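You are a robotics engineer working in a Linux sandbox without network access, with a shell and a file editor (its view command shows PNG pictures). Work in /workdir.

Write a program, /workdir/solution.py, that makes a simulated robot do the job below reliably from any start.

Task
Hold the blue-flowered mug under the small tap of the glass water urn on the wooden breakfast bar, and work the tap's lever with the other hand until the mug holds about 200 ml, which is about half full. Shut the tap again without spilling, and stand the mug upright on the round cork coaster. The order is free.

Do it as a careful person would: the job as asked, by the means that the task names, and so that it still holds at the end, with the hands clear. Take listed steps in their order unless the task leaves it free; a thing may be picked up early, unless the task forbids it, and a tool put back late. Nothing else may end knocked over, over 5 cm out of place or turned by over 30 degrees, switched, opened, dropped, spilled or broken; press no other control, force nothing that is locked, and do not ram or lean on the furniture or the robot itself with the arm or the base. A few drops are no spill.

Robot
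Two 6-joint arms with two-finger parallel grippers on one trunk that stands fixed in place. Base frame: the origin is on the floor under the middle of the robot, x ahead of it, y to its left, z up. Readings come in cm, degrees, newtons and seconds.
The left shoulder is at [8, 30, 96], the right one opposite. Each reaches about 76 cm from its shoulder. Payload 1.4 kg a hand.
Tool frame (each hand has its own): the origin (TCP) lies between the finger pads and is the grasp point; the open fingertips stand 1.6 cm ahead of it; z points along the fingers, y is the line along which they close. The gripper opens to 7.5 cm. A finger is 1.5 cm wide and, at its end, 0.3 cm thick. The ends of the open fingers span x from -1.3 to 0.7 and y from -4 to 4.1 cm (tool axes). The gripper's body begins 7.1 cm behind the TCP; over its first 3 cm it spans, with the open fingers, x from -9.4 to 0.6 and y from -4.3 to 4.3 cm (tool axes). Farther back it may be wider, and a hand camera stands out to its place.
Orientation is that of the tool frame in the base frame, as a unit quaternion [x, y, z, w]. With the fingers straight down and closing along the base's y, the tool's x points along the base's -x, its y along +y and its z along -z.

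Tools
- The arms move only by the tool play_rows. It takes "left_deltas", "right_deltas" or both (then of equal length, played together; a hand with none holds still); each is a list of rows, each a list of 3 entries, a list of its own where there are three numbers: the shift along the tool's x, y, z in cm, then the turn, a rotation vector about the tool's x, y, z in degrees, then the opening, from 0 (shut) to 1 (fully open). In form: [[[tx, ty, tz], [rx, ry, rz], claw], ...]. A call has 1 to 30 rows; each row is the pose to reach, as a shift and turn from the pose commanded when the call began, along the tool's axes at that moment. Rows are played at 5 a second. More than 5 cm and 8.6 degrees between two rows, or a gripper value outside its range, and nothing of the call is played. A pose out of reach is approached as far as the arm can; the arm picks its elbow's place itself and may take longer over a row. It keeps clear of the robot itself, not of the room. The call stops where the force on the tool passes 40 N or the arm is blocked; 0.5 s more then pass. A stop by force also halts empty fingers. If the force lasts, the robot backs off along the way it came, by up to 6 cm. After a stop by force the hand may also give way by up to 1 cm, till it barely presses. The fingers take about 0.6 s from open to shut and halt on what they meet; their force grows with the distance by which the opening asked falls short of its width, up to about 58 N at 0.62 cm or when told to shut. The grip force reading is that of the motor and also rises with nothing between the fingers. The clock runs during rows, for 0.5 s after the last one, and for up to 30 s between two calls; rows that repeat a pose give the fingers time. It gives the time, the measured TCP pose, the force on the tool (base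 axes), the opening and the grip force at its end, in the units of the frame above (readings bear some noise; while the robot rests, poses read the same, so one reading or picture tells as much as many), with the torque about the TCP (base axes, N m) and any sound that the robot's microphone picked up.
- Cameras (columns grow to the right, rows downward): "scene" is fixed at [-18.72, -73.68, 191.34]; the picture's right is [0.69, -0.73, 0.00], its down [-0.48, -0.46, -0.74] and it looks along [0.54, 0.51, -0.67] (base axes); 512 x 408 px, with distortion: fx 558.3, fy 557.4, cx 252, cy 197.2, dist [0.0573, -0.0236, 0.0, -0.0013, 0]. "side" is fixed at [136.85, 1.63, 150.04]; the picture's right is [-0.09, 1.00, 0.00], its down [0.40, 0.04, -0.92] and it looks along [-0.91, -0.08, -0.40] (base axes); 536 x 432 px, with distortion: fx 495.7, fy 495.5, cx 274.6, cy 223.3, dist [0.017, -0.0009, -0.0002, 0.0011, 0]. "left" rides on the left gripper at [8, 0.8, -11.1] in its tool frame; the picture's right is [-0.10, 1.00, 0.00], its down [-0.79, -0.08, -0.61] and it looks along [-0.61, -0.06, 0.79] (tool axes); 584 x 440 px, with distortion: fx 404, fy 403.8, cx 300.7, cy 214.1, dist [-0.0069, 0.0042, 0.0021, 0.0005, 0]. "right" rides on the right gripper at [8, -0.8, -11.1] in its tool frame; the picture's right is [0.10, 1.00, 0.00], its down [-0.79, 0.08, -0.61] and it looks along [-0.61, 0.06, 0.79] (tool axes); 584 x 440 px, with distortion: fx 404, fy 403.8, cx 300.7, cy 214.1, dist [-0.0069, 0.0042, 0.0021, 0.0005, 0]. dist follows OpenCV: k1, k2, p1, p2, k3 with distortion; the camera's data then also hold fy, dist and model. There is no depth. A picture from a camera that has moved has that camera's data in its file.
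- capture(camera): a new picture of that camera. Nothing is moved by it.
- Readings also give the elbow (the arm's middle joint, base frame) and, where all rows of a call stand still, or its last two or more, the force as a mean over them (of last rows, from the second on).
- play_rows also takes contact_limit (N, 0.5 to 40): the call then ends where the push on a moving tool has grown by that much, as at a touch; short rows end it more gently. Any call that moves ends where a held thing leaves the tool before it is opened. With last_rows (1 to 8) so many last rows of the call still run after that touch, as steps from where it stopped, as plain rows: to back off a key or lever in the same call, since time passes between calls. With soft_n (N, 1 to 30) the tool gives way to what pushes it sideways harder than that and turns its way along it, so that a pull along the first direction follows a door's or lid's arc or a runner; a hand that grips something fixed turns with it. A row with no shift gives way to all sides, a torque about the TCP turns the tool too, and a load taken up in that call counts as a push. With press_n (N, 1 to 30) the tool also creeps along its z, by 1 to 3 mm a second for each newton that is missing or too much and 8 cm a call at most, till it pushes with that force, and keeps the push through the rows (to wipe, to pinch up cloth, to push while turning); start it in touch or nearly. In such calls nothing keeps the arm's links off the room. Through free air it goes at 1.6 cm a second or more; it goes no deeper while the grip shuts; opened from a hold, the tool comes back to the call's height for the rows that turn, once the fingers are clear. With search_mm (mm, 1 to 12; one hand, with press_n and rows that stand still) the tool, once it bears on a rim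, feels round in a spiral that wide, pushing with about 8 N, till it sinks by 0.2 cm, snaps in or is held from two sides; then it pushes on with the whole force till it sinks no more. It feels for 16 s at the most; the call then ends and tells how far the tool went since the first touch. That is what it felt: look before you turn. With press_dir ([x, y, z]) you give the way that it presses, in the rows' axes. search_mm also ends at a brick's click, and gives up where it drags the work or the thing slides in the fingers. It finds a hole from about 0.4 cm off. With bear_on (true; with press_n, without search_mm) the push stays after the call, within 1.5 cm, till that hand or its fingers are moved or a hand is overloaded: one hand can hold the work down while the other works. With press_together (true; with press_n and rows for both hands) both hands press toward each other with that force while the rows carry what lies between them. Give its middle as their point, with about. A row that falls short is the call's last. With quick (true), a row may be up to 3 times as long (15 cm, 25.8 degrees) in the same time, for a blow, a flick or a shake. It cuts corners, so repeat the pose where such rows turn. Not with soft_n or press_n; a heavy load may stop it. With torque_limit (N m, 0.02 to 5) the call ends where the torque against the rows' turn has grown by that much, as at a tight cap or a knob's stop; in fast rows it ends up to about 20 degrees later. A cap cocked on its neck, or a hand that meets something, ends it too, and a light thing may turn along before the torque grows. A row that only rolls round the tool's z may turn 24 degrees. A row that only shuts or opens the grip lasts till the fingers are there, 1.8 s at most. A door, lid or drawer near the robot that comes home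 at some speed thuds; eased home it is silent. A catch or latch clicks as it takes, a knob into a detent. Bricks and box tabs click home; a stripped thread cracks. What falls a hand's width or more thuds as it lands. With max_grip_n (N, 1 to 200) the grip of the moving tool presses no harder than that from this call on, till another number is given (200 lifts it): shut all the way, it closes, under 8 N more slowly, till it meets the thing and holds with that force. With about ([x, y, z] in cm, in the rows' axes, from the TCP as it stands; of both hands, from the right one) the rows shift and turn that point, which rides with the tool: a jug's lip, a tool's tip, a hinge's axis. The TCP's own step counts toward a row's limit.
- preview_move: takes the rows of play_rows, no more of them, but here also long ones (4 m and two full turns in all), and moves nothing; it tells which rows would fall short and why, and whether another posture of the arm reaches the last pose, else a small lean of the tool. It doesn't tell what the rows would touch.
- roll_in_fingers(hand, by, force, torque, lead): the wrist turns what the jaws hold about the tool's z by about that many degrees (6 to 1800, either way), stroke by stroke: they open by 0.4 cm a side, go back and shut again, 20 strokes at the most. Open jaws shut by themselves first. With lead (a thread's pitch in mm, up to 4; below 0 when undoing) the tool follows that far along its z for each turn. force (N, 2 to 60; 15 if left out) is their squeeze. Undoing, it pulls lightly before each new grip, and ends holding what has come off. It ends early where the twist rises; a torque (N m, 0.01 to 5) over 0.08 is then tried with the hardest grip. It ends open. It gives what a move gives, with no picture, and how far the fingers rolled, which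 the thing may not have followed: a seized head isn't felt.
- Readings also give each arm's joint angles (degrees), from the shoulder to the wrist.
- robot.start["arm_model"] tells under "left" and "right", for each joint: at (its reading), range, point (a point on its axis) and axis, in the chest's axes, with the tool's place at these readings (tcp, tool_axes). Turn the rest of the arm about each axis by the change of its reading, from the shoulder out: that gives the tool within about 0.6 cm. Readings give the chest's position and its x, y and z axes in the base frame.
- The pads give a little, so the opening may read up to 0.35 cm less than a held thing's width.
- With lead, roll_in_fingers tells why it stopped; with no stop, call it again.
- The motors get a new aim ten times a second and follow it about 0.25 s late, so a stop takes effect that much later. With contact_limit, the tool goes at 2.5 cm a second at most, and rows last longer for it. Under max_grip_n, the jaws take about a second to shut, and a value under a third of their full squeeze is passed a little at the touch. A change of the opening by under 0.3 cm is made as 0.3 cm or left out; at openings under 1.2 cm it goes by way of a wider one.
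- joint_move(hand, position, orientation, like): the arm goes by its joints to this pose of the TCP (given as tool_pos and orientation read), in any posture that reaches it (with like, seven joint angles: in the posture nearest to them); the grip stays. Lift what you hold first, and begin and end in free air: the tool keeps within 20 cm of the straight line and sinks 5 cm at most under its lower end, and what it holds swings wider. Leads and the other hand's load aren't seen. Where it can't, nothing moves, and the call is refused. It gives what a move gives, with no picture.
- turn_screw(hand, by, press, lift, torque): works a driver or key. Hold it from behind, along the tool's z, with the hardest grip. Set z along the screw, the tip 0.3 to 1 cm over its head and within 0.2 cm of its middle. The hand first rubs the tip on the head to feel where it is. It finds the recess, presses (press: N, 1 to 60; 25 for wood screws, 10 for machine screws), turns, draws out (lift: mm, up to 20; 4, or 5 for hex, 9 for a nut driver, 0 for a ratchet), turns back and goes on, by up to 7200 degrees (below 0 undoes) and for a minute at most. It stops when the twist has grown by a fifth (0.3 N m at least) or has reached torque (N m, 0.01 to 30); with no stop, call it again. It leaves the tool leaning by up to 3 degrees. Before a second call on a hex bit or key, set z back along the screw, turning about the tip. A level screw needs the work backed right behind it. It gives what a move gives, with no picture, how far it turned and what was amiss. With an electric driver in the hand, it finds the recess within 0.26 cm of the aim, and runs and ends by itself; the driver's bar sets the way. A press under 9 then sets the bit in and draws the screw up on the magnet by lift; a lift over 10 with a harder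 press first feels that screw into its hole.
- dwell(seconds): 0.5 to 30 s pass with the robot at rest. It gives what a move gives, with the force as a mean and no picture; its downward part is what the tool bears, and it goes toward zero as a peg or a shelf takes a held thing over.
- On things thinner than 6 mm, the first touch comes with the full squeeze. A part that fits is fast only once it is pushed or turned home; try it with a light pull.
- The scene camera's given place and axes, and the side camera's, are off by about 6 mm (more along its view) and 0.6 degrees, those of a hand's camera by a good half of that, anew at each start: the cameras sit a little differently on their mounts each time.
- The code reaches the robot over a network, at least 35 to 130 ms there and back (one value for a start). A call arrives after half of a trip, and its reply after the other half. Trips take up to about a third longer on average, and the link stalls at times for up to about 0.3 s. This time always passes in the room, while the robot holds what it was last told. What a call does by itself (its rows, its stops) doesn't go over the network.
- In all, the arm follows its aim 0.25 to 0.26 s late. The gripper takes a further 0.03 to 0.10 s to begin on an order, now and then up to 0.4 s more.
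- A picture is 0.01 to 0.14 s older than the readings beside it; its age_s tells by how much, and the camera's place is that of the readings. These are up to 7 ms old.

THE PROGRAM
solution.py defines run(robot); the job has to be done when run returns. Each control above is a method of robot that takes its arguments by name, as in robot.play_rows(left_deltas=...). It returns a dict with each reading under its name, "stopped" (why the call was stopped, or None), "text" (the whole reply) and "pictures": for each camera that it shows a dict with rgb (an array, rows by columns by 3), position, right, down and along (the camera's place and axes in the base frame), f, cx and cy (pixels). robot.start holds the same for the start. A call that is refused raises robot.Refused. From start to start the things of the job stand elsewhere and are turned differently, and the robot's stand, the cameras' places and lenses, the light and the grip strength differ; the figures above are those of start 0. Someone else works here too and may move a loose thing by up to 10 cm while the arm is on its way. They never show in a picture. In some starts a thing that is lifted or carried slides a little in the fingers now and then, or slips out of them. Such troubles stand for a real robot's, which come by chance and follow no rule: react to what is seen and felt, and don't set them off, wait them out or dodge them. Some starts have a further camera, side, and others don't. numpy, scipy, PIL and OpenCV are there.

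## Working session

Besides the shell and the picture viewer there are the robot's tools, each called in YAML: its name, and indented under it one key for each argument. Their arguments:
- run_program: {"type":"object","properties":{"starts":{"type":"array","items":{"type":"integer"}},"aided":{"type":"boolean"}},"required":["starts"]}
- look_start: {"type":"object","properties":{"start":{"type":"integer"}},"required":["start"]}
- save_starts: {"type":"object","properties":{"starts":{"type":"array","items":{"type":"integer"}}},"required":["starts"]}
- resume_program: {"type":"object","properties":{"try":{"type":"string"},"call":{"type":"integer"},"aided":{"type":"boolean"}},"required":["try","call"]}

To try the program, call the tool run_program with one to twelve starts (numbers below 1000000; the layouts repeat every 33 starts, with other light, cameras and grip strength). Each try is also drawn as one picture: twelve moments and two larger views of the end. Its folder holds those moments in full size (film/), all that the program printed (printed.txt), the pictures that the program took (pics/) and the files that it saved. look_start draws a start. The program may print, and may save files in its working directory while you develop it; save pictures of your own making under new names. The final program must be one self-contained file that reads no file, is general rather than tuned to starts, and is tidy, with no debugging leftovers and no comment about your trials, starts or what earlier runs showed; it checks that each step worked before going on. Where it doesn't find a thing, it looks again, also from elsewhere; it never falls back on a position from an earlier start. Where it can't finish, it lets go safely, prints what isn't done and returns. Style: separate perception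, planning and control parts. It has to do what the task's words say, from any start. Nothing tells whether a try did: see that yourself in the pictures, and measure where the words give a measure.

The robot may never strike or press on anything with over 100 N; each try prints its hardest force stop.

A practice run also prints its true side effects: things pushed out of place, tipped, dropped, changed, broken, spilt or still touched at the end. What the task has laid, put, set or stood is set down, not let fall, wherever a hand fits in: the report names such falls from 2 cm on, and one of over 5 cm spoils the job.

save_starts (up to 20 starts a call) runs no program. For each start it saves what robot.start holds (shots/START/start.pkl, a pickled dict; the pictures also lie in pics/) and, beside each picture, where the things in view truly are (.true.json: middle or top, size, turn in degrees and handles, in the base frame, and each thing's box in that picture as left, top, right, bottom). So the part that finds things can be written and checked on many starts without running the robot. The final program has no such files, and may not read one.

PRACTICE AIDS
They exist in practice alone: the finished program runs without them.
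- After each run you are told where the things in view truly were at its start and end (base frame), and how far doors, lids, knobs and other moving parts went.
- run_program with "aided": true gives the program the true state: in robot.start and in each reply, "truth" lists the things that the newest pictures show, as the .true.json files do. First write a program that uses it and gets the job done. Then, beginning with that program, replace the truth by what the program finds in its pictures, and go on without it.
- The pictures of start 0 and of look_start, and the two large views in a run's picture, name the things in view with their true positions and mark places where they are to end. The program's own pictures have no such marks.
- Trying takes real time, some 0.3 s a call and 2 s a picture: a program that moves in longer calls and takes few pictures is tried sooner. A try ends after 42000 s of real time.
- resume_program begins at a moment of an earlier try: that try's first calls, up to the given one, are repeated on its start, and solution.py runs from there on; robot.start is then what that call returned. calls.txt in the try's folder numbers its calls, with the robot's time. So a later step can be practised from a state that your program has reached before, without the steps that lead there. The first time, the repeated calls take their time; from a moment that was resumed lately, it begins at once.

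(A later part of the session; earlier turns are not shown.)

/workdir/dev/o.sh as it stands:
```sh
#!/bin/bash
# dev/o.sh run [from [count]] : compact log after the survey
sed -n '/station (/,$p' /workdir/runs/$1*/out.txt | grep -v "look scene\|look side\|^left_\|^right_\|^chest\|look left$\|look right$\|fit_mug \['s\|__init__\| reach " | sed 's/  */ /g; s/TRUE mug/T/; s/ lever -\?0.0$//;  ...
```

run_program:
  starts: [109,126,133,135,136,137,138,139,141,143]
  aided: true

```text
start 109: the program ran to its end; ended at 381 s after 231 calls; force stops 0; side effects: none; picture: runs/031_start109/film.png
truly, at the start (base frame, cm): floral mug middle [71.0, -1.3, 100.0], turned 22.0 degrees; cork coaster middle [68.5, 35.4, 95.3], turned -55.0 degrees; water filter urn tap middle [57.9, 16.5, 113.1], turned to 0.0 degrees (shut 0.0, open 80.0)
truly, at the end (base frame, cm): floral mug middle [66.6, 35.0, 100.7], turned -173.0 degrees; cork coaster middle [68.5, 35.4, 95.3], turned -55.0 degrees; water filter urn tap middle [57.9, 16.4, 113.1], turned to 0.0 degrees (shut 0.0, open 80.0)
truly, parts that move: water filter urn tap turns from 0 (shut) to 80 (open) degrees: 0 at the start, 0 to 20.3 on the way, 0 at the end
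Could not fill the mug this time, as the mug has slipped.
Could not stand it on the coaster this time, as the mug has slipped.
The mug stands on the coaster with about 199 ml of water.

start 126: the program ran to its end; ended at 282 s after 174 calls; force stops 0; side effects: none; picture: runs/031_start126/film.png
truly, at the start (base frame, cm): floral mug middle [51.3, -31.1, 100.0], turned 118.0 degrees; cork coaster middle [71.3, 7.9, 95.3], turned -167.0 degrees
truly, at the end (base frame, cm): floral mug middle [68.5, 8.2, 100.7], turned 166.0 degrees; cork coaster middle [71.3, 7.9, 95.3], turned -167.0 degrees; water filter urn tap middle [56.7, -5.7, 113.1], turned to -0.0 degrees (shut 0.0, open 80.0); water filter urn middle [64.9, -14.0, 107.5], turned -135.0 degrees
truly, parts that move: water filter urn tap turns from 0 (shut) to 80 (open) degrees: 0 at the start, 0 to 35.7 on the way, -0 at the end
Could not stand it on the coaster this time, as the mug has slipped.
The mug stands on the coaster with about 203 ml of water.

start 133: the program ran to its end; ended at 256 s after 148 calls; force stops 0; side effects: none; picture: runs/031_start133/film.png
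truly, at the start (base frame, cm): floral mug middle [52.1, -19.6, 100.0], turned 46.0 degrees; cork coaster middle [51.1, 13.4, 95.3], turned -102.0 degrees
truly, at the end (base frame, cm): floral mug middle [49.6, 14.7, 100.7], turned 120.0 degrees; cork coaster middle [51.1, 13.4, 95.3], turned -101.0 degrees
truly, parts that move: water filter urn tap turns from 0 (shut) to 80 (open) degrees: 0 at the start, 0 to 34 on the way, -0 at the end
Could not fill the mug this time, as the fingers missed the mug.
The mug stands on the coaster with about 201 ml of water.

start 135: the program ran to its end; ended at 486 s after 283 calls; force stops 0; side effects: spilled 5 ml or g; something was spilt; picture: runs/031_start135/film.png
truly, at the start (base frame, cm): floral mug middle [58.5, -23.8, 100.0], turned 156.0 degrees; cork coaster middle [64.4, 19.6, 95.3], turned -172.0 degrees
truly, at the end (base frame, cm): floral mug middle [62.2, 20.9, 100.7], turned 117.0 degrees; cork coaster middle [64.4, 19.6, 95.3], turned -172.0 degrees
truly, parts that move: water filter urn tap turns from 0 (shut) to 80 (open) degrees: 0 at the start, 0 to 35 on the way, 0 at the end
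Could not fill the mug this time, as the mug is not where it was.
Could not fill the mug this time, as the mug has slipped.
Could not fill the mug this time, as a move ended early (stopped in row 10 (left hand): the held thing left the tool; the commanded pose is now the measured one).
Could not fill the mug this time, as the mug has slipped.
Could not fill the mug this time, as the mug has slipped.
Could not fill the mug this time, as a move ended early (stopped in row 6 (left hand): the held thing left the tool; the commanded pose is now the measured one).
Could not stand it on the coaster this time, as the mug has slipped.
The mug stands on the coaster with about 201 ml of water.

start 136: the program ran to its end; ended at 245 s after 142 calls; force stops 0; side effects: none; picture: runs/031_start136/film.png
truly, at the start (base frame, cm): floral mug middle [61.1, -15.7, 100.0], turned -141.0 degrees; cork coaster middle [48.9, 24.3, 95.3], turned 95.0 degrees; water filter urn tap middle [57.9, 11.8, 113.1], turned to 0.0 degrees (shut 0.0, open 80.0)
truly, at the end (base frame, cm): floral mug middle [46.9, 25.5, 100.7], turned 136.0 degrees; cork coaster middle [48.9, 24.3, 95.3], turned 95.0 degrees; water filter urn tap middle [57.8, 12.4, 113.1], turned to -0.0 degrees (shut 0.0, open 80.0)
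truly, parts that move: water filter urn tap turns from 0 (shut) to 80 (open) degrees: 0 at the start, 0 to 35.4 on the way, -0 at the end
Could not fill the mug this time, as the mug is not where it was.
The mug stands on the coaster with about 208 ml of water.

start 137: the program ran to its end; ended at 342 s after 201 calls; force stops 0; side effects: none; picture: runs/031_start137/film.png
truly, at the start (base frame, cm): floral mug middle [59.8, -17.2, 100.0], turned 97.0 degrees; cork coaster middle [55.4, 21.9, 95.3], turned -172.0 degrees; water filter urn tap middle [49.0, 1.0, 113.1], turned to 0.0 degrees (shut 0.0, open 80.0)
truly, at the end (base frame, cm): floral mug middle [54.2, 22.9, 100.7], turned 123.0 degrees; cork coaster middle [55.4, 21.9, 95.3], turned -172.0 degrees; water filter urn tap middle [49.0, 1.2, 113.1], turned to -0.0 degrees (shut 0.0, open 80.0)
truly, parts that move: water filter urn tap turns from 0 (shut) to 80 (open) degrees: 0 at the start, 0 to 34.6 on the way, -0 at the end
Could not fill the mug this time, as the mug's handle is not where it was.
Could not stand it on the coaster this time, as the mug has slipped.
Could not stand it on the coaster this time, as the mug has slipped.
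The mug stands on the coaster with about 199 ml of water.

start 138: the program ran to its end; ended at 283 s after 163 calls; force stops 0; side effects: none; picture: runs/031_start138/film.png
truly, at the start (base frame, cm): floral mug middle [64.7, -26.9, 100.0], turned -167.0 degrees; cork coaster middle [74.9, 15.4, 95.3], turned 105.0 degrees
truly, at the end (base frame, cm): floral mug middle [72.8, 16.3, 100.7], turned 145.0 degrees; cork coaster middle [74.9, 15.4, 95.3], turned 105.0 degrees; water filter urn tap middle [62.9, -9.6, 113.1], turned to -0.0 degrees (shut 0.0, open 80.0)
truly, parts that move: water filter urn tap turns from 0 (shut) to 80 (open) degrees: 0 at the start, 0 to 34.5 on the way, -0 at the end
Could not fill the mug this time, as the mug has slipped.
The mug stands on the coaster with about 199 ml of water.

start 139: the program ran to its end; ended at 218 s after 129 calls; force stops 0; side effects: none; picture: runs/031_start139/film.png
truly, at the start (base frame, cm): floral mug middle [65.1, -22.4, 100.0], turned 159.0 degrees; cork coaster middle [67.0, 14.7, 95.3], turned 15.0 degrees
truly, at the end (base frame, cm): floral mug middle [64.7, 15.8, 100.7], turned 135.0 degrees; cork coaster middle [67.0, 14.7, 95.3], turned 15.0 degrees
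truly, parts that move: water filter urn tap turns from 0 (shut) to 80 (open) degrees: 0 at the start, 0 to 34.9 on the way, -0 at the end
The mug stands on the coaster with about 199 ml of water.

start 141: the program ran to its end; ended at 321 s after 193 calls; force stops 0; side effects: none; picture: runs/031_start141/film.png
truly, at the start (base frame, cm): floral mug middle [59.5, -22.9, 100.0], turned -47.0 degrees; cork coaster middle [63.1, 14.1, 95.3], turned 107.0 degrees
truly, at the end (base frame, cm): floral mug middle [61.8, 15.5, 100.7], turned 122.0 degrees; cork coaster middle [63.1, 14.0, 95.3], turned 108.0 degrees
truly, parts that move: water filter urn tap turns from 0 (shut) to 80 (open) degrees: 0 at the start, 0 to 34.5 on the way, -0 at the end
Could not fill the mug this time, as the mug is not where it was.
The mug stands on the coaster with about 201 ml of water.

start 143: the program ran to its end; ended at 346 s after 206 calls; force stops 0; side effects: none; picture: runs/031_start143/film.png
truly, at the start (base frame, cm): floral mug middle [60.3, -24.2, 100.0], turned -70.0 degrees; cork coaster middle [74.1, 18.5, 95.3], turned -111.0 degrees
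truly, at the end (base frame, cm): floral mug middle [71.9, 19.2, 100.7], turned 152.0 degrees; cork coaster middle [74.1, 18.5, 95.3], turned -111.0 degrees
truly, parts that move: water filter urn tap turns from 0 (shut) to 80 (open) degrees: 0 at the start, 0 to 35.1 on the way, -0 at the end
Could not fill the mug this time, as the mug's handle is not where it was.
Could not fill the mug this time, as the mug's handle is not where it was.
Could not fill the mug this time, as the mug has slipped.
The mug stands on the coaster with about 218 ml of water.
```

```bash
cd /workdir; ls; python3 dev/summ.py 031; wc -l src/*.py
```

```text
__pycache__
dev
pics
runs
shots
solution.py
src
start0
031_start109 r74R l50R r65H r65H l55H  | st (11.5, 'r', '65', '65.0', '60', '20') | cal [('1095', '1184')]
   water [('0.0', 'None', '0'), ('0.0', 'None', '100'), ('0.0', '152.5', '144'), ('0.0', '199.0', '199')] lines ['[(3.85, 0.07)]', '[(5.1, 0.12)]', '[(6.25, 0.15)]']
   urn [0.6, 0.62, 0.68] mug [(0.5, 88, 0.99), (0.53, 72, 0.94), (0.56, 62, 0.98)] china [0.91, 0.93] pat [0.19, 0.91, 0.93] coaster ['0.99 41'] end [0.2] stopT ['0.46', '0.67', '0.42']
031_start126 r50R r65H l55H  | st (8.1, 'r', '65', '105.0', '80', '35') | cal [('798', '776')]
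   water [('-1.0', 'None', '0'), ('-1.0', '103.9', '109'), ('-1.0', '203.2', '197')] lines ['[(3.8, 0.1)]', '[(6.35, 0.2)]']
   urn [0.51, 0.52, 0.53] mug [(0.64, 68, 0.97), (0.67, 67, 1.0), (0.71, 59, 0.91)] china [0.91, 0.92] pat [0.59, 0.61, 0.61] coaster ['1.0 43', '0.85 39'] end [1.8, 0.9] stopT ['0.29', '0.56', '0.57']
031_start133 r50R l65H l65H  | st (1.3, 'l', '65', '-75.0', '80', '35') | cal [('883', '966')]
   water [('0.0', 'None', '0'), ('0.0', '96.86', '97'), ('0.0', '201.1', '197')] lines ['[(3.6, 0.13)]', '[(1.85, 0.06), (6.3, 0.19)]']
   urn [0.58, 0.65, 0.66] mug [(0.26, 77, 0.85), (0.28, 78, 0.84), (0.35, 61, 0.86)] china [0.84, 0.85] pat [0.92, 0.95, 0.98] coaster ['0.95 36', '0.79 36'] end [0.6, 0.6] stopT ['0.7', '0.8']
031_start135 r55H r55H l65H l65H l65H l65H l65H l65H  | st (2.5, 'l', '65', '-70.0', '80', '35') | cal [('965', '955')]
   water [('0.0', 'None', '0'), ('0.0', '98.63', '98'), ('0.0', '201.1', '199')] lines ['[(3.65, 0.1)]', '[(1.85, 0.07), (6.3, 0.18)]']
   urn [0.61, 0.61, 0.63] mug [(0.29, 71, 0.8), (0.53, 79, 1.0), (0.59, 83, 1.0)] china [0.8, 0.9] pat [0.78, 0.85, 0.89] coaster ['0.91 36'] end [1.0] stopT ['0.52', '0.63']
     STOP 143 stopped in row 10 (left hand): the held thing left the tool; the commanded pose is now the measured one
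     STOP 225 stopped in row 6 (left hand): the held thing left the tool; the commanded pose is now the measured one
031_start136 r55H r55H l65H  | st (3.7, 'l', '65', '-75.0', '90', '35') | cal [('869', '1004')]
   water [('0.0', 'None', '0'), ('-5.0', '96.86', '97'), ('0.0', '207.5', '204')] lines ['[(2.5, 0.06)]', '[(3.6, 0.17)]', '[(2.15, 0.06), (6.45, 0.21)]']
   urn [0.48, 0.48, 0.51] mug [(0.28, 71, 0.79), (0.67, 69, 0.96), (0.7, 74, 0.97)] china [0.79, 0.96] pat [0.9, 0.91, 0.91] coaster ['0.99 36', '0.73 36'] end [0.5, 0.4] stopT ['0.56', '0.43']
031_start137 r50R r62R l55H l55H l55H  | st (0.8, 'l', '55', '-90.0', '80', '35') | cal [('754', '963')]
   water [('0.0', 'None', '0'), ('0.0', '96.86', '97'), ('0.0', '199.0', '198')] lines ['[(3.6, 0.15)]', '[(6.25, 0.22)]']
   urn [0.63, 0.64, 0.69] mug [(0.36, 60, 0.81), (0.36, 60, 0.81), (0.58, 43, 1.0)] china [0.81, 0.81] pat [0.94, 0.95, 0.96] coaster ['1.0 38', '1.0 41'] end [0.7, 0.7] stopT ['0.57', '0.71']
031_start138 r55H r55H l65H  | st (2.6, 'l', '65', '-65.0', '80', '35') | cal [('786', '1047')]
   water [('1.0', 'None', '0'), ('0.0', '102.1', '99'), ('0.0', '199.0', '199')] lines ['[(3.75, 0.16)]', '[(1.9, 0.07), (6.25, 0.24)]']
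   urn [0.55, 0.64, 0.68] mug [(0.59, 68, 1.0), (0.59, 68, 1.0), (0.59, 71, 0.98)] china [0.98, 0.99] pat [-0.06, 0.96, 0.96] coaster ['0.98 41', '0.91 39'] end [0.4, 0.3] stopT ['0.45', '0.69']
031_start139 r55H l65H  | st (5.4, 'l', '65', '-60.0', '80', '35') | cal [('990', '1135')]
   water [('0.0', 'None', '0'), ('0.0', '102.1', '100'), ('0.0', '199.0', '198')] lines ['[(3.75, 0.18)]', '[(2.0, 0.12), (6.25, 0.22)]']
   urn [0.6, 0.62, 0.66] mug [(0.62, 72, 0.95), (0.62, 72, 0.95), (0.65, 66, 0.98)] china [0.95, 0.95] pat [0.94, 0.95, 0.95] coaster ['1.0 36', '1.0 38'] end [1.0, 1.0] stopT ['0.61', '0.56']
031_start141 r50R r50R r50R r55H l65H  | st (1.7, 'l', '65', '-70.0', '80', '35') | cal [('886', '908')]
   water [('0.0', 'None', '0'), ('0.0', 'None', '100'), ('0.0', '144.8', '146'), ('0.0', '201.1', '209')] lines ['[(3.65, 0.07)]', '[(4.9, 0.12)]', '[(6.3, 0.17)]']
   urn [0.52, 0.54, 0.58] mug [(0.51, 52, 0.77), (0.56, 77, 1.0), (0.65, 36, 1.0)] china [0.77, 0.98] pat [0.92, 0.92, 0.93] coaster ['1.0 35', '0.96 40'] end [0.4, 0.5] stopT ['0.63', '0.57', '0.36', '0.63']
031_start143 r50R r50R r55H r55H r55H l65H  | st (3.7, 'l', '65', '-60.0', '80', '35') | cal [('945', '1051')]
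   water [('0.0', 'None', '0'), ('0.0', '96.86', '109'), ('0.0', '218.2', '199')] lines ['[(3.6, 0.16)]', '[(1.95, 0.1), (6.7, 0.27)]']
   urn [0.58, 0.64, 0.71] mug [(0.41, 60, 0.93), (0.43, 60, 0.92), (0.68, 63, 0.99)] china [0.92, 0.93] pat [0.94, 0.94, 0.95] coaster ['0.87 38', '0.82 40'] end [1.3, 0.3] stopT ['0.29', '0.73', '0.66']
     SOUND 90 ["right hand out of reach, approached as far as the arm can: row 1 (row 1: the arm can't take that pose from this posture; short by 0.0 cm an
  234 src/10_geometry.py
  197 src/20_views.py
  123 src/25_rig.py
  105 src/30_bar.py
  154 src/35_mug.py
   92 src/40_urn.py
  275 src/50_planning.py
  262 src/60_control.py
  175 src/65_mug_control.py
  135 src/67_tap_control.py
   43 src/70_job.py
 1795 total
```

```bash
cd /workdir; ls runs | tail -15; dev/o.sh 031_start135 | cut -c1-220 | head -230
```

```text
029_start117
029_start118
029_start126
029_start99
030_start107
031_start109
031_start126
031_start133
031_start135
031_start136
031_start137
031_start138
031_start139
031_start141
031_start143
 station (2.534216207049973, Station(grip='left', pitch=65, flank=0, heading=180.0), yaw=-70.0, pitch=80, angle=35))
 legs 165 [('r', 55, 0, 180, [59.0, -9.0], 158), ('l', 65, 0, 180, [62.0, 1.0], 113)]
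#25 [42.3] pick_up 'right', pitch=55, flank=0, heading=180.0)
 #28 [50.0] look right T [67.8 -25.18 95. ] yaw 154.0 tilt 0
 fit_mug ['right'] [0. 0. -0.33 -1.03 -0.18] 0.29 71 0.8 48.0
PRINT Could not fill the mug this time, as the mug is not where it was.
#28 [50.0] set_down
#29 [53.3] find_mug_again
 #31 [58.0] look left T [67.8 -25.18 95. ] yaw 154.0 tilt 0
 #34 [66.8] look right T [67.8 -25.18 95. ] yaw 154.0 tilt 0
 find_mug 4.11
 fit_mug 4 [0. -0. -0.01 -0.21 0.07] 0.63 338 0.99 192.0
 fit_mug ['left'] [0. -0. -0.54 -0.06 0.18] 0.77 74 0.98 48.0
 fit_mug ['right'] [0. -0. -0.11 0.07 0.1 ] 0.77 88 1.0 48.0
 handle 154.0 0.64 -0.27
 station (2.534216207049973, Station(grip='left', pitch=65, flank=0, heading=180.0), yaw=-70.0, pitch=80, angle=35))
 legs 165 [('r', 55, 0, 180, [62.0, -13.0], 154), ('l', 65, 0, 180, [62.0, 1.0], 124)]
#37 [71.0] pick_up 'right', pitch=55, flank=0, heading=180.0)
 #39 [75.8] look right T [67.8 -25.18 95. ] yaw 154.0 tilt 0
 fit_mug ['right'] [0. 0. 0.04 0.08 -0.15] 0.71 75 0.96 46.0
 fit_mug ['right'] [0. 0. 0.01 0. -0. ] 0.71 75 0.96 46.0
 handle 0.0 0.79 -0.25
 #41 [75.8] sight [67.4 -24.77 95.01] yaw 154 tilt 0.0
 #43 [77.9] look right T [67.8 -25.18 95. ] yaw 154.0 tilt 0
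 fit_mug ['right'] [-0. 0. -0.32 0.22 -0.03] 0.75 56 0.97 43.0
 #43 [77.9] sight [67.59 -25.11 94.98] yaw 154 tilt 0.0
 #45 [81.4] fingers right 0.0 gap 0.77 F [-5.9, -2.0, -0.6] off [-0.09 -0.14 0.07]
 #46 [81.4] look right T [67.83 -25.11 95. ] yaw 156.0 tilt 0
 fit_mug ['right'] [-0. 0. -0.12 0.05 -0.04] 0.62 67 0.97 31.0
 #48 [83.5] look right T [68.03 -25.11 96.2 ] yaw 156.0 tilt 1
 pattern [-0.79 -0.09 -0.32 0. 0. -0. ] 0.99 766
 #48 [83.5] check_hold [67.67 -25.02 95.96] yaw 155 tilt 0.7 in hand [-0.1 -0.29 -0.15] [-0.83 -0.25 0.55]
#48 [83.5] carry_along
 #50 [87.0] look right T [64.61 -18.65 96.5 ] yaw 155.0 tilt 1
 pattern [0.34 -0.11 0.11 0. -0.01 0. ] 0.99 766
 #50 [87.0] check_hold [64.3 -18.46 96.35] yaw 154 tilt 0.8 in hand [-0.12 -0.22 -0.14] [-0.72 -0.14 0.21]
 #52 [90.1] look right T [62.41 -12.75 96.7 ] yaw 155.0 tilt 1
 pattern [-0.03 0.11 -0.01 0. 0. -0. ] 0.99 766
 #52 [90.1] check_hold [62.08 -12.5 96.59] yaw 155 tilt 0.4 in hand [-0.1 -0.23 -0.15] [-0.73 -0.25 0.24]
#53 [91.2] set_down
 #56 [96.2] fingers right 4.4 gap 4.38 F [4.9, 2.2, 1.9] off [-0.11 0.18 0.11]
 #58 [99.0] look right T [62.31 -12.75 95. ] yaw 155.0 tilt 0
 fit_mug ['right'] [-0. -0. 0.43 -0.15 0.17] 0.83 67 0.96 48.0
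 fit_mug ['right'] [-0. 0. 0.01 0. 0. ] 0.83 67 0.96 48.0
 handle 0.0 0.83 -0.19
 #60 [99.0] sight [61.82 -12.35 95.15] yaw 154 tilt 0.0
 legs 70 [('l', 65, 0, 180, [62.0, 1.0], 124)]
#60 [99.0] pick_up 'left', pitch=65, flank=0, heading=180.0)
 #63 [110.0] look left T [62.31 -12.75 95. ] yaw 155.0 tilt 0
 fit_mug ['left'] [-0.01 0. 1.08 0.02 0.21] 0.76 77 0.97 46.0
 fit_mug ['left'] [-0.01 0. 0.02 -0. -0. ] 0.76 77 0.97 45.0
 handle 0.0 0.75 -0.2
 #65 [110.0] sight [60.85 -11.9 95.35] yaw 154 tilt 0.0
 #67 [112.2] look left T [62.31 -12.75 95. ] yaw 155.0 tilt 0
 fit_mug ['left'] [-0. 0. -0.18 -0.29 -0.08] 0.67 63 0.96 43.0
 #67 [112.2] sight [61.14 -11.72 95.27] yaw 154 tilt 0.0
 #71 [117.6] fingers left 0.0 gap 0.74 F [-3.6, 3.2, 0.1] off [-0. -0.1 0.18]
 #72 [117.6] look left T [62.28 -12.71 95. ] yaw 153.0 tilt 0
 fit_mug ['left'] [-0. 0. 0.02 0.24 0. ] 0.6 72 0.96 39.0
 #75 [120.7] look left T [62.48 -12.51 96.7 ] yaw 153.0 tilt 1
 pattern [0.21 -0.74 0.07 -0.04 -0. -0.02] 1.0 850
 #75 [120.7] check_hold [61.12 -11.63 96.91] yaw 155 tilt 0.8 in hand [-0.05 0.15 -0.04] [0.06 0.86 0.06]
#75 [120.7] carry_along
 #77 [124.2] look left T [63.36 -4.92 97.1 ] yaw 146.0 tilt 1
 pattern [-0.09 0.78 0.02 0.01 -0. -0.01] 0.99 850
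 #77 [124.2] check_hold [62.06 -3.72 97.08] yaw 147 tilt 0.7 in hand [0.06 0.14 -0.13] [0.01 0.08 0.14]
 #79 [127.7] look left T [62.98 0.32 97.2 ] yaw 110.0 tilt 3
 pattern [0.05 2.85 -0.11 0.01 -0. -0.01] 0.92 850
 #79 [127.7] check_hold [61.96 1.84 97.1 ] yaw 111 tilt 2.9 in hand [0.43 0.16 -0.44] [0.12 -2.78 0.14]
#80 [128.8] inspect
 #81 [128.8] look left T [62.98 0.32 96.6 ] yaw 110.0 tilt 1
 pattern [-0.61 -0.19 -0.2 -0. 0. -0.03] 0.92 850
 #81 [128.8] check_hold [62.01 1.72 96.72] yaw 111 tilt 0.7 in hand [0.43 0.08 -0.41] [0.06 -2.58 0.78]
 #83 [134.4] look right T [62.98 0.32 96.6 ] yaw 110.0 tilt 1
 fit_urn ['right'] [-0.24 -0.28 0.19 0.36] 0.64 93
 fit_mug ['right'] [-2.14 -0.69 -1.49 -0.22 0.82] 0.93 80 0.99 48.0
 #85 [135.9] look right T [62.08 1.12 97. ] yaw 110.0 tilt 1
 fit_urn ['right'] [-0.24 0.19 0.08 -0.05] 0.67 93
 fit_mug ['right'] [-1.81 -0.82 -1.52 -0.09 0.68] 0.92 76 1.0 43.0
 lever 0.0 1.12
 water [] lowest [1.75]
 #85 [135.9] inspect (0.0, None) expected 0 dose 0 urn [64.92 1.13 95. ] yaw 180 tilt 0.0
#85 [135.9] pour 100.0
#85 [135.9] take_lever 0.0
 #87 [142.0] look right T [62.08 1.12 97. ] yaw 110.0 tilt 1
 fit_urn ['right'] [0.46 -0.11 0.33 0.08] 0.61 89
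 #90 [146.1] fingers right 0.0 gap 0.77 F [-2.9, -2.6, 0.4] off [-0.06 0.04 -0.12]
 #91 [146.1] look left T [62.08 1.12 97. ] yaw 110.0 tilt 1 lever 0.1
 pattern [0.22 0.44 -0.13 0.01 -0.03 -0.03] 0.91 850
 #91 [146.1] check_hold [61.16 2.57 97.12] yaw 111 tilt 0.8 in hand [0.51 0.15 -0.45] [0.26 -3.03 0.63]
 #92 [148.2] swing 0.0 -> 35.0 got 34.8 T [0.3, -0.3, -0.22] F [-9.0, -3.0, 0.0]
#94 [156.4] shut 0.0943765486044299 0.34018798796560645
 #95 [158.2] swing 34.9 -> -1.7 got -0.6 T [0.25, 0.06, 0.52] F [-4.4, -7.8, -0.4]
 #96 [159.3] fingers right 3.0 gap 2.98 F [-7.3, -8.1, -5.1] off [-0.18 0.28 -0.16]
#97 [161.0] inspect
 #98 [161.0] look left T [62.28 1.22 97.1 ] yaw 110.0 tilt 1
 pattern [-0.69 0.01 -0.2 -0. -0.01 -0.05] 0.91 850
 #98 [161.0] check_hold [61.36 2.73 97.18] yaw 112 tilt 0.8 in hand [0.55 0.07 -0.43] [0.17 -3.03 1.35]
 #100 [167.0] look right T [62.28 1.22 97.1 ] yaw 110.0 tilt 1
 fit_urn ['right'] [-0.53 0.05 -0.05 -0.02] 0.63 89
 fit_mug ['right'] [-2.15 -0.38 -1.81 -0.08 0.84] 0.96 80 1.0 47.0
 lever 0.0 1.11
 water [(3.65, 0.1)] lowest [1.75]
 #100 [167.0] inspect (0.0, 98.63494600626964) expected 98 dose 317 urn [64.98 0.86 95.06] yaw 180 tilt 0.0
#100 [167.0] pour 101.36505399373036
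#100 [167.0] take_lever 0.0
 #102 [173.1] look right T [62.28 1.32 97.1 ] yaw 110.0 tilt 1
 fit_urn ['right'] [0.42 -0.15 -0. 0.01] 0.61 89
 #105 [177.2] fingers right 0.0 gap 0.77 F [-2.3, -0.6, 0.1] off [-0.1 -0.01 -0.16]
 #106 [177.2] look left T [62.28 1.32 97.1 ] yaw 110.0 tilt 1
 pattern [0. -0. -0. -0. -0. 0.] 0.91 850
 #106 [177.2] check_hold [61.33 2.8 97.19] yaw 112 tilt 0.7 in hand [0.55 0.07 -0.43] [0.17 -3.03 1.35]
 #107 [179.3] swing 0.0 -> 35.0 got 34.7 T [0.34, -0.37, -0.28] F [-12.3, -4.6, -0.6]
#109 [187.5] shut -0.1332586736230894 0.15672232742423375
 #110 [189.4] swing 34.9 -> -1.8 got -1.1 T [0.33, -0.33, 0.63] F [-12.1, -12.2, -0.5]
 #111 [190.6] fingers right 3.0 gap 2.98 F [-6.8, -6.8, -2.9] off [-0.29 0.2 -0.04]
#112 [192.2] inspect
 #113 [192.2] look left T [61.68 2.82 96.5 ] yaw 110.0 tilt 22
 pattern [0.62 11.21 -0.09 0.19 -0.04 -0.04] 0.78 850
PRINT Could not fill the mug this time, as the mug has slipped.
#113 [192.2] set_down
 #116 [197.3] fingers left 4.4 gap 4.45 F [1.7, 0.5, 1.3] off [-0.02 0.12 2.02]
#119 [209.4] find_mug_again
 #121 [213.6] look left T [61.32 5.07 95. ] yaw 105.0 tilt 0
 #124 [222.2] look right T [61.32 5.07 95. ] yaw 105.0 tilt 0
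 find_mug 4.98
 fit_mug 4 [-0. -0. 0.29 0.27 -0.29] 0.69 343 0.99 192.0
 fit_mug ['left'] [0. -0. -0.58 -0.17 0.13] 0.67 80 0.99 48.0
 fit_mug ['right'] [-0. -0. -0.23 -0.23 0.52] 0.77 88 1.0 48.0
 handle 106.0 0.95 -0.84
 station (2.534216207049973, Station(grip='left', pitch=65, flank=0, heading=180.0), yaw=-70.0, pitch=80, angle=35))
 legs 85 [('l', 65, 0, 180, [62.0, 1.0], 121)]
#127 [226.6] pick_up 'left', pitch=65, flank=0, heading=180.0)
 #129 [231.2] look left T [61.32 5.07 95. ] yaw 105.0 tilt 0
 fit_mug ['left'] [0. 0. 0.8 0.81 0.31] 0.67 74 0.93 48.0
 fit_mug ['left'] [0. 0. 0.02 0. 0. ] 0.66 74 0.93 48.0
 handle -2.0 0.38 -0.04
 #131 [231.2] sight [60.25 6.19 95.11] yaw 104 tilt 0.0
 #134 [234.4] look left T [61.32 5.07 95. ] yaw 105.0 tilt 0
 fit_mug ['left'] [0. 0. -0.02 -0.1 0.13] 0.63 63 0.9 42.0
 #134 [234.4] sight [60.35 6.19 95.23] yaw 104 tilt 0.0
 #136 [237.7] fingers left 0.0 gap 0.77 F [6.7, 2.1, 3.9] off [0.08 -0.08 -0. ]
 #137 [237.7] look left T [61.38 5.06 95. ] yaw 104.0 tilt 0
 fit_mug ['left'] [-0. 0. -0.08 -0.06 -0.1 ] 0.63 72 0.92 39.0
 #142 [242.8] look left T [61.05 4.85 97.1 ] yaw 103.0 tilt 1
 pattern [-0.23 0.13 0.03 0. 0. -0. ] 1.0 853
 #142 [242.8] check_hold [60.2 6.1 97.02] yaw 104 tilt 0.6 in hand [0.03 -0.02 -0.11] [-0.21 -0.09 -0.07]
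#142 [242.8] carry_along
STOP 143 stopped in row 10 (left hand): the held thing left the tool; the commanded pose is now the measured one
PRINT Could not fill the mug this time, as a move ended early (stopped in row 10 (left hand): the held thing left the tool; the commanded pose is now the measured one).
#143 [246.0] set_down
 #144 [247.2] fingers left 4.4 gap 4.42 F [-2.9, 0.8, -2.0] off [-0. 0.02 0.01]
#147 [254.5] find_mug_again
 #149 [259.1] look left T [61.98 2.69 95. ] yaw 107.0 tilt 0
 #152 [268.5] look right T [61.98 2.69 95. ] yaw 107.0 tilt 0
 find_mug 4.84
 fit_mug 4 [-0. 0. -0.09 0.84 -0.32] 0.73 333 0.99 187.0
 fit_mug ['left'] [0. -0. -0.67 -0.01 0.21] 0.62 88 0.99 48.0
 fit_mug ['right'] [-0. -0. -0.1 -0.11 0.41] 0.61 69 1.0 44.0
 handle 106.0 0.82 -0.58
 station (2.534216207049973, Station(grip='left', pitch=65, flank=0, heading=180.0), yaw=-70.0, pitch=80, angle=35))
 legs 96 [('l', 65, 0, 180, [62.0, 1.0], 121)]
#155 [273.3] pick_up 'left', pitch=65, flank=0, heading=180.0)
 #157 [278.0] look left T [61.98 2.69 95. ] yaw 107.0 tilt 0
 fit_mug ['left'] [0. 0. 0.69 0.8 0.29] 0.6 72 0.93 48.0
 fit_mug ['left'] [0. 0. 0.09 -0.01 0.03] 0.65 72 0.93 48.0
 handle 0.0 0.41 -0.09
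 #159 [278.0] sight [60.97 3.68 95.06] yaw 106 tilt 0.0
 #161 [280.2] look left T [61.98 2.69 95. ] yaw 107.0 tilt 0
 fit_mug ['left'] [0. 0. 0.1 -0.06 0.12] 0.77 64 0.91 42.0
 #161 [280.2] sight [61. 3.79 95.19] yaw 106 tilt 0.0
 #167 [287.4] fingers left 0.0 gap 0.77 F [-4.9, 0.1, 0.5] off [-0.05 -0.09 -0.43]
 #168 [287.4] look left T [62.02 2.7 95. ] yaw 108.0 tilt 0
 fit_mug ['left'] [0. 0. 0.15 -0.12 -0.09] 0.67 70 0.91 36.0
 #170 [289.5] look left T [61.85 2.68 95.9 ] yaw 106.0 tilt 12
 pattern [0.52 13.54 -0.01 0.09 0. 0.06] 0.96 804
 #170 [289.5] check_hold [60.51 5.51 95.64] yaw 105 tilt 13.3 in hand [1.91 -0.19 -1.02] [-0.28 -13.67 -0.47]
#170 [289.5] carry_along
 #172 [292.2] look left T [63.02 0.03 95.8 ] yaw 111.0 tilt 5
 pattern [0.26 2.56 -0.21 0.21 -0. 0.08] 0.95 804
PRINT Could not fill the mug this time, as the mug has slipped.
#172 [292.2] set_down
 #175 [297.3] fingers left 4.4 gap 4.38 F [3.4, 0.6, 6.0] off [0.36 -0.11 1.2 ]
#177 [303.5] find_mug_again
 #179 [307.8] look left T [63.35 0.55 95. ] yaw 112.0 tilt 0
 #182 [316.4] look right T [63.35 0.55 95. ] yaw 112.0 tilt 0
 find_mug 4.93
 fit_mug 4 [-0.01 0. 0.3 -0.33 -0.26] 0.72 350 0.99 192.0
 fit_mug ['left'] [0. -0. -0.78 0.08 0.25] 0.68 88 0.99 48.0
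 fit_mug ['right'] [-0. -0. -0.25 -0.2 0.54] 0.88 84 1.0 48.0
 handle 112.0 0.86 -0.59
 station (2.534216207049973, Station(grip='left', pitch=65, flank=0, heading=180.0), yaw=-70.0, pitch=80, angle=35))
 legs 80 [('l', 65, 0, 180, [62.0, 1.0], 112)]
#185 [320.7] pick_up 'left', pitch=65, flank=0, heading=180.0)
 #187 [325.6] look left T [63.35 0.55 95. ] yaw 112.0 tilt 0
 fit_mug ['left'] [0. 0. 1.05 0.71 0.29] 0.73 73 0.93 48.0
 fit_mug ['left'] [0. 0. 0.02 0. 0. ] 0.73 73 0.93 48.0
 handle 0.0 0.27 -0.03
 #189 [325.6] sight [62.28 1.79 95.12] yaw 112 tilt 0.0
 #191 [327.8] look left T [63.35 0.55 95. ] yaw 112.0 tilt 0
 fit_mug ['left'] [0. 0. -0.19 0.02 0.01] 0.68 64 0.91 42.0
 #191 [327.8] sight [62.32 1.61 95.13] yaw 112 tilt 0.0
 #193 [330.9] fingers left 0.0 gap 0.74 F [-3.7, 1.3, -0.1] off [0.21 -0.22 0.24]
 #194 [330.9] look left T [63.42 0.53 95. ] yaw 111.0 tilt 0
 fit_mug ['left'] [0. 0. -0.02 0.02 0. ] 0.67 73 0.91 39.0
 #196 [333.0] look left T [63.15 0.85 95.6 ] yaw 112.0 tilt 7
 pattern [-0.72 6.42 -0.01 0. -0. -0.04] 0.98 860
 #196 [333.0] check_hold [61.78 2.54 95.33] yaw 113 tilt 7.5 in hand [1.17 0.08 -0.88] [0.04 -6.77 0.55]
#196 [333.0] carry_along
 #198 [334.9] look left T [62.68 1.12 96.2 ] yaw 110.0 tilt 18
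 pattern [-0.5 10.59 -0.07 0.07 0.01 -0.06] 0.89 860
PRINT Could not fill the mug this time, as the mug has slipped.
#198 [334.9] set_down
 #201 [340.1] fingers left 4.4 gap 4.48 F [7.9, 0.7, 3.9] off [-0.08 0.16 1.37]
#203 [346.5] find_mug_again
 #205 [350.8] look left T [62.09 2.12 95. ] yaw 123.0 tilt 0
 #208 [359.4] look right T [62.09 2.12 95. ] yaw 123.0 tilt 0
 find_mug 5.06
 fit_mug 4 [-0. 0. -0.08 0.28 -0.26] 0.69 352 0.98 192.0
 fit_mug ['left'] [0. -0. -0.73 0.01 0.27] 0.63 88 1.0 48.0
 fit_mug ['right'] [-0. -0. -0.24 -0.25 0.56] 0.85 88 1.0 48.0
 handle 124.0 0.88 -0.67
 station (2.534216207049973, Station(grip='left', pitch=65, flank=0, heading=180.0), yaw=-70.0, pitch=80, angle=35))
 legs 80 [('l', 65, 0, 180, [62.0, 1.0], 124)]
#211 [363.7] pick_up 'left', pitch=65, flank=0, heading=180.0)
 #213 [368.4] look left T [62.09 2.12 95. ] yaw 123.0 tilt 0
 fit_mug ['left'] [0. 0. 1.07 0.6 0.32] 0.76 72 0.94 48.0
 fit_mug ['left'] [0. 0. 0. 0. 0.] 0.78 72 0.94 48.0
 handle -2.0 0.49 -0.11
 #215 [368.4] sight [60.84 3.23 95.16] yaw 122 tilt 0.0
```

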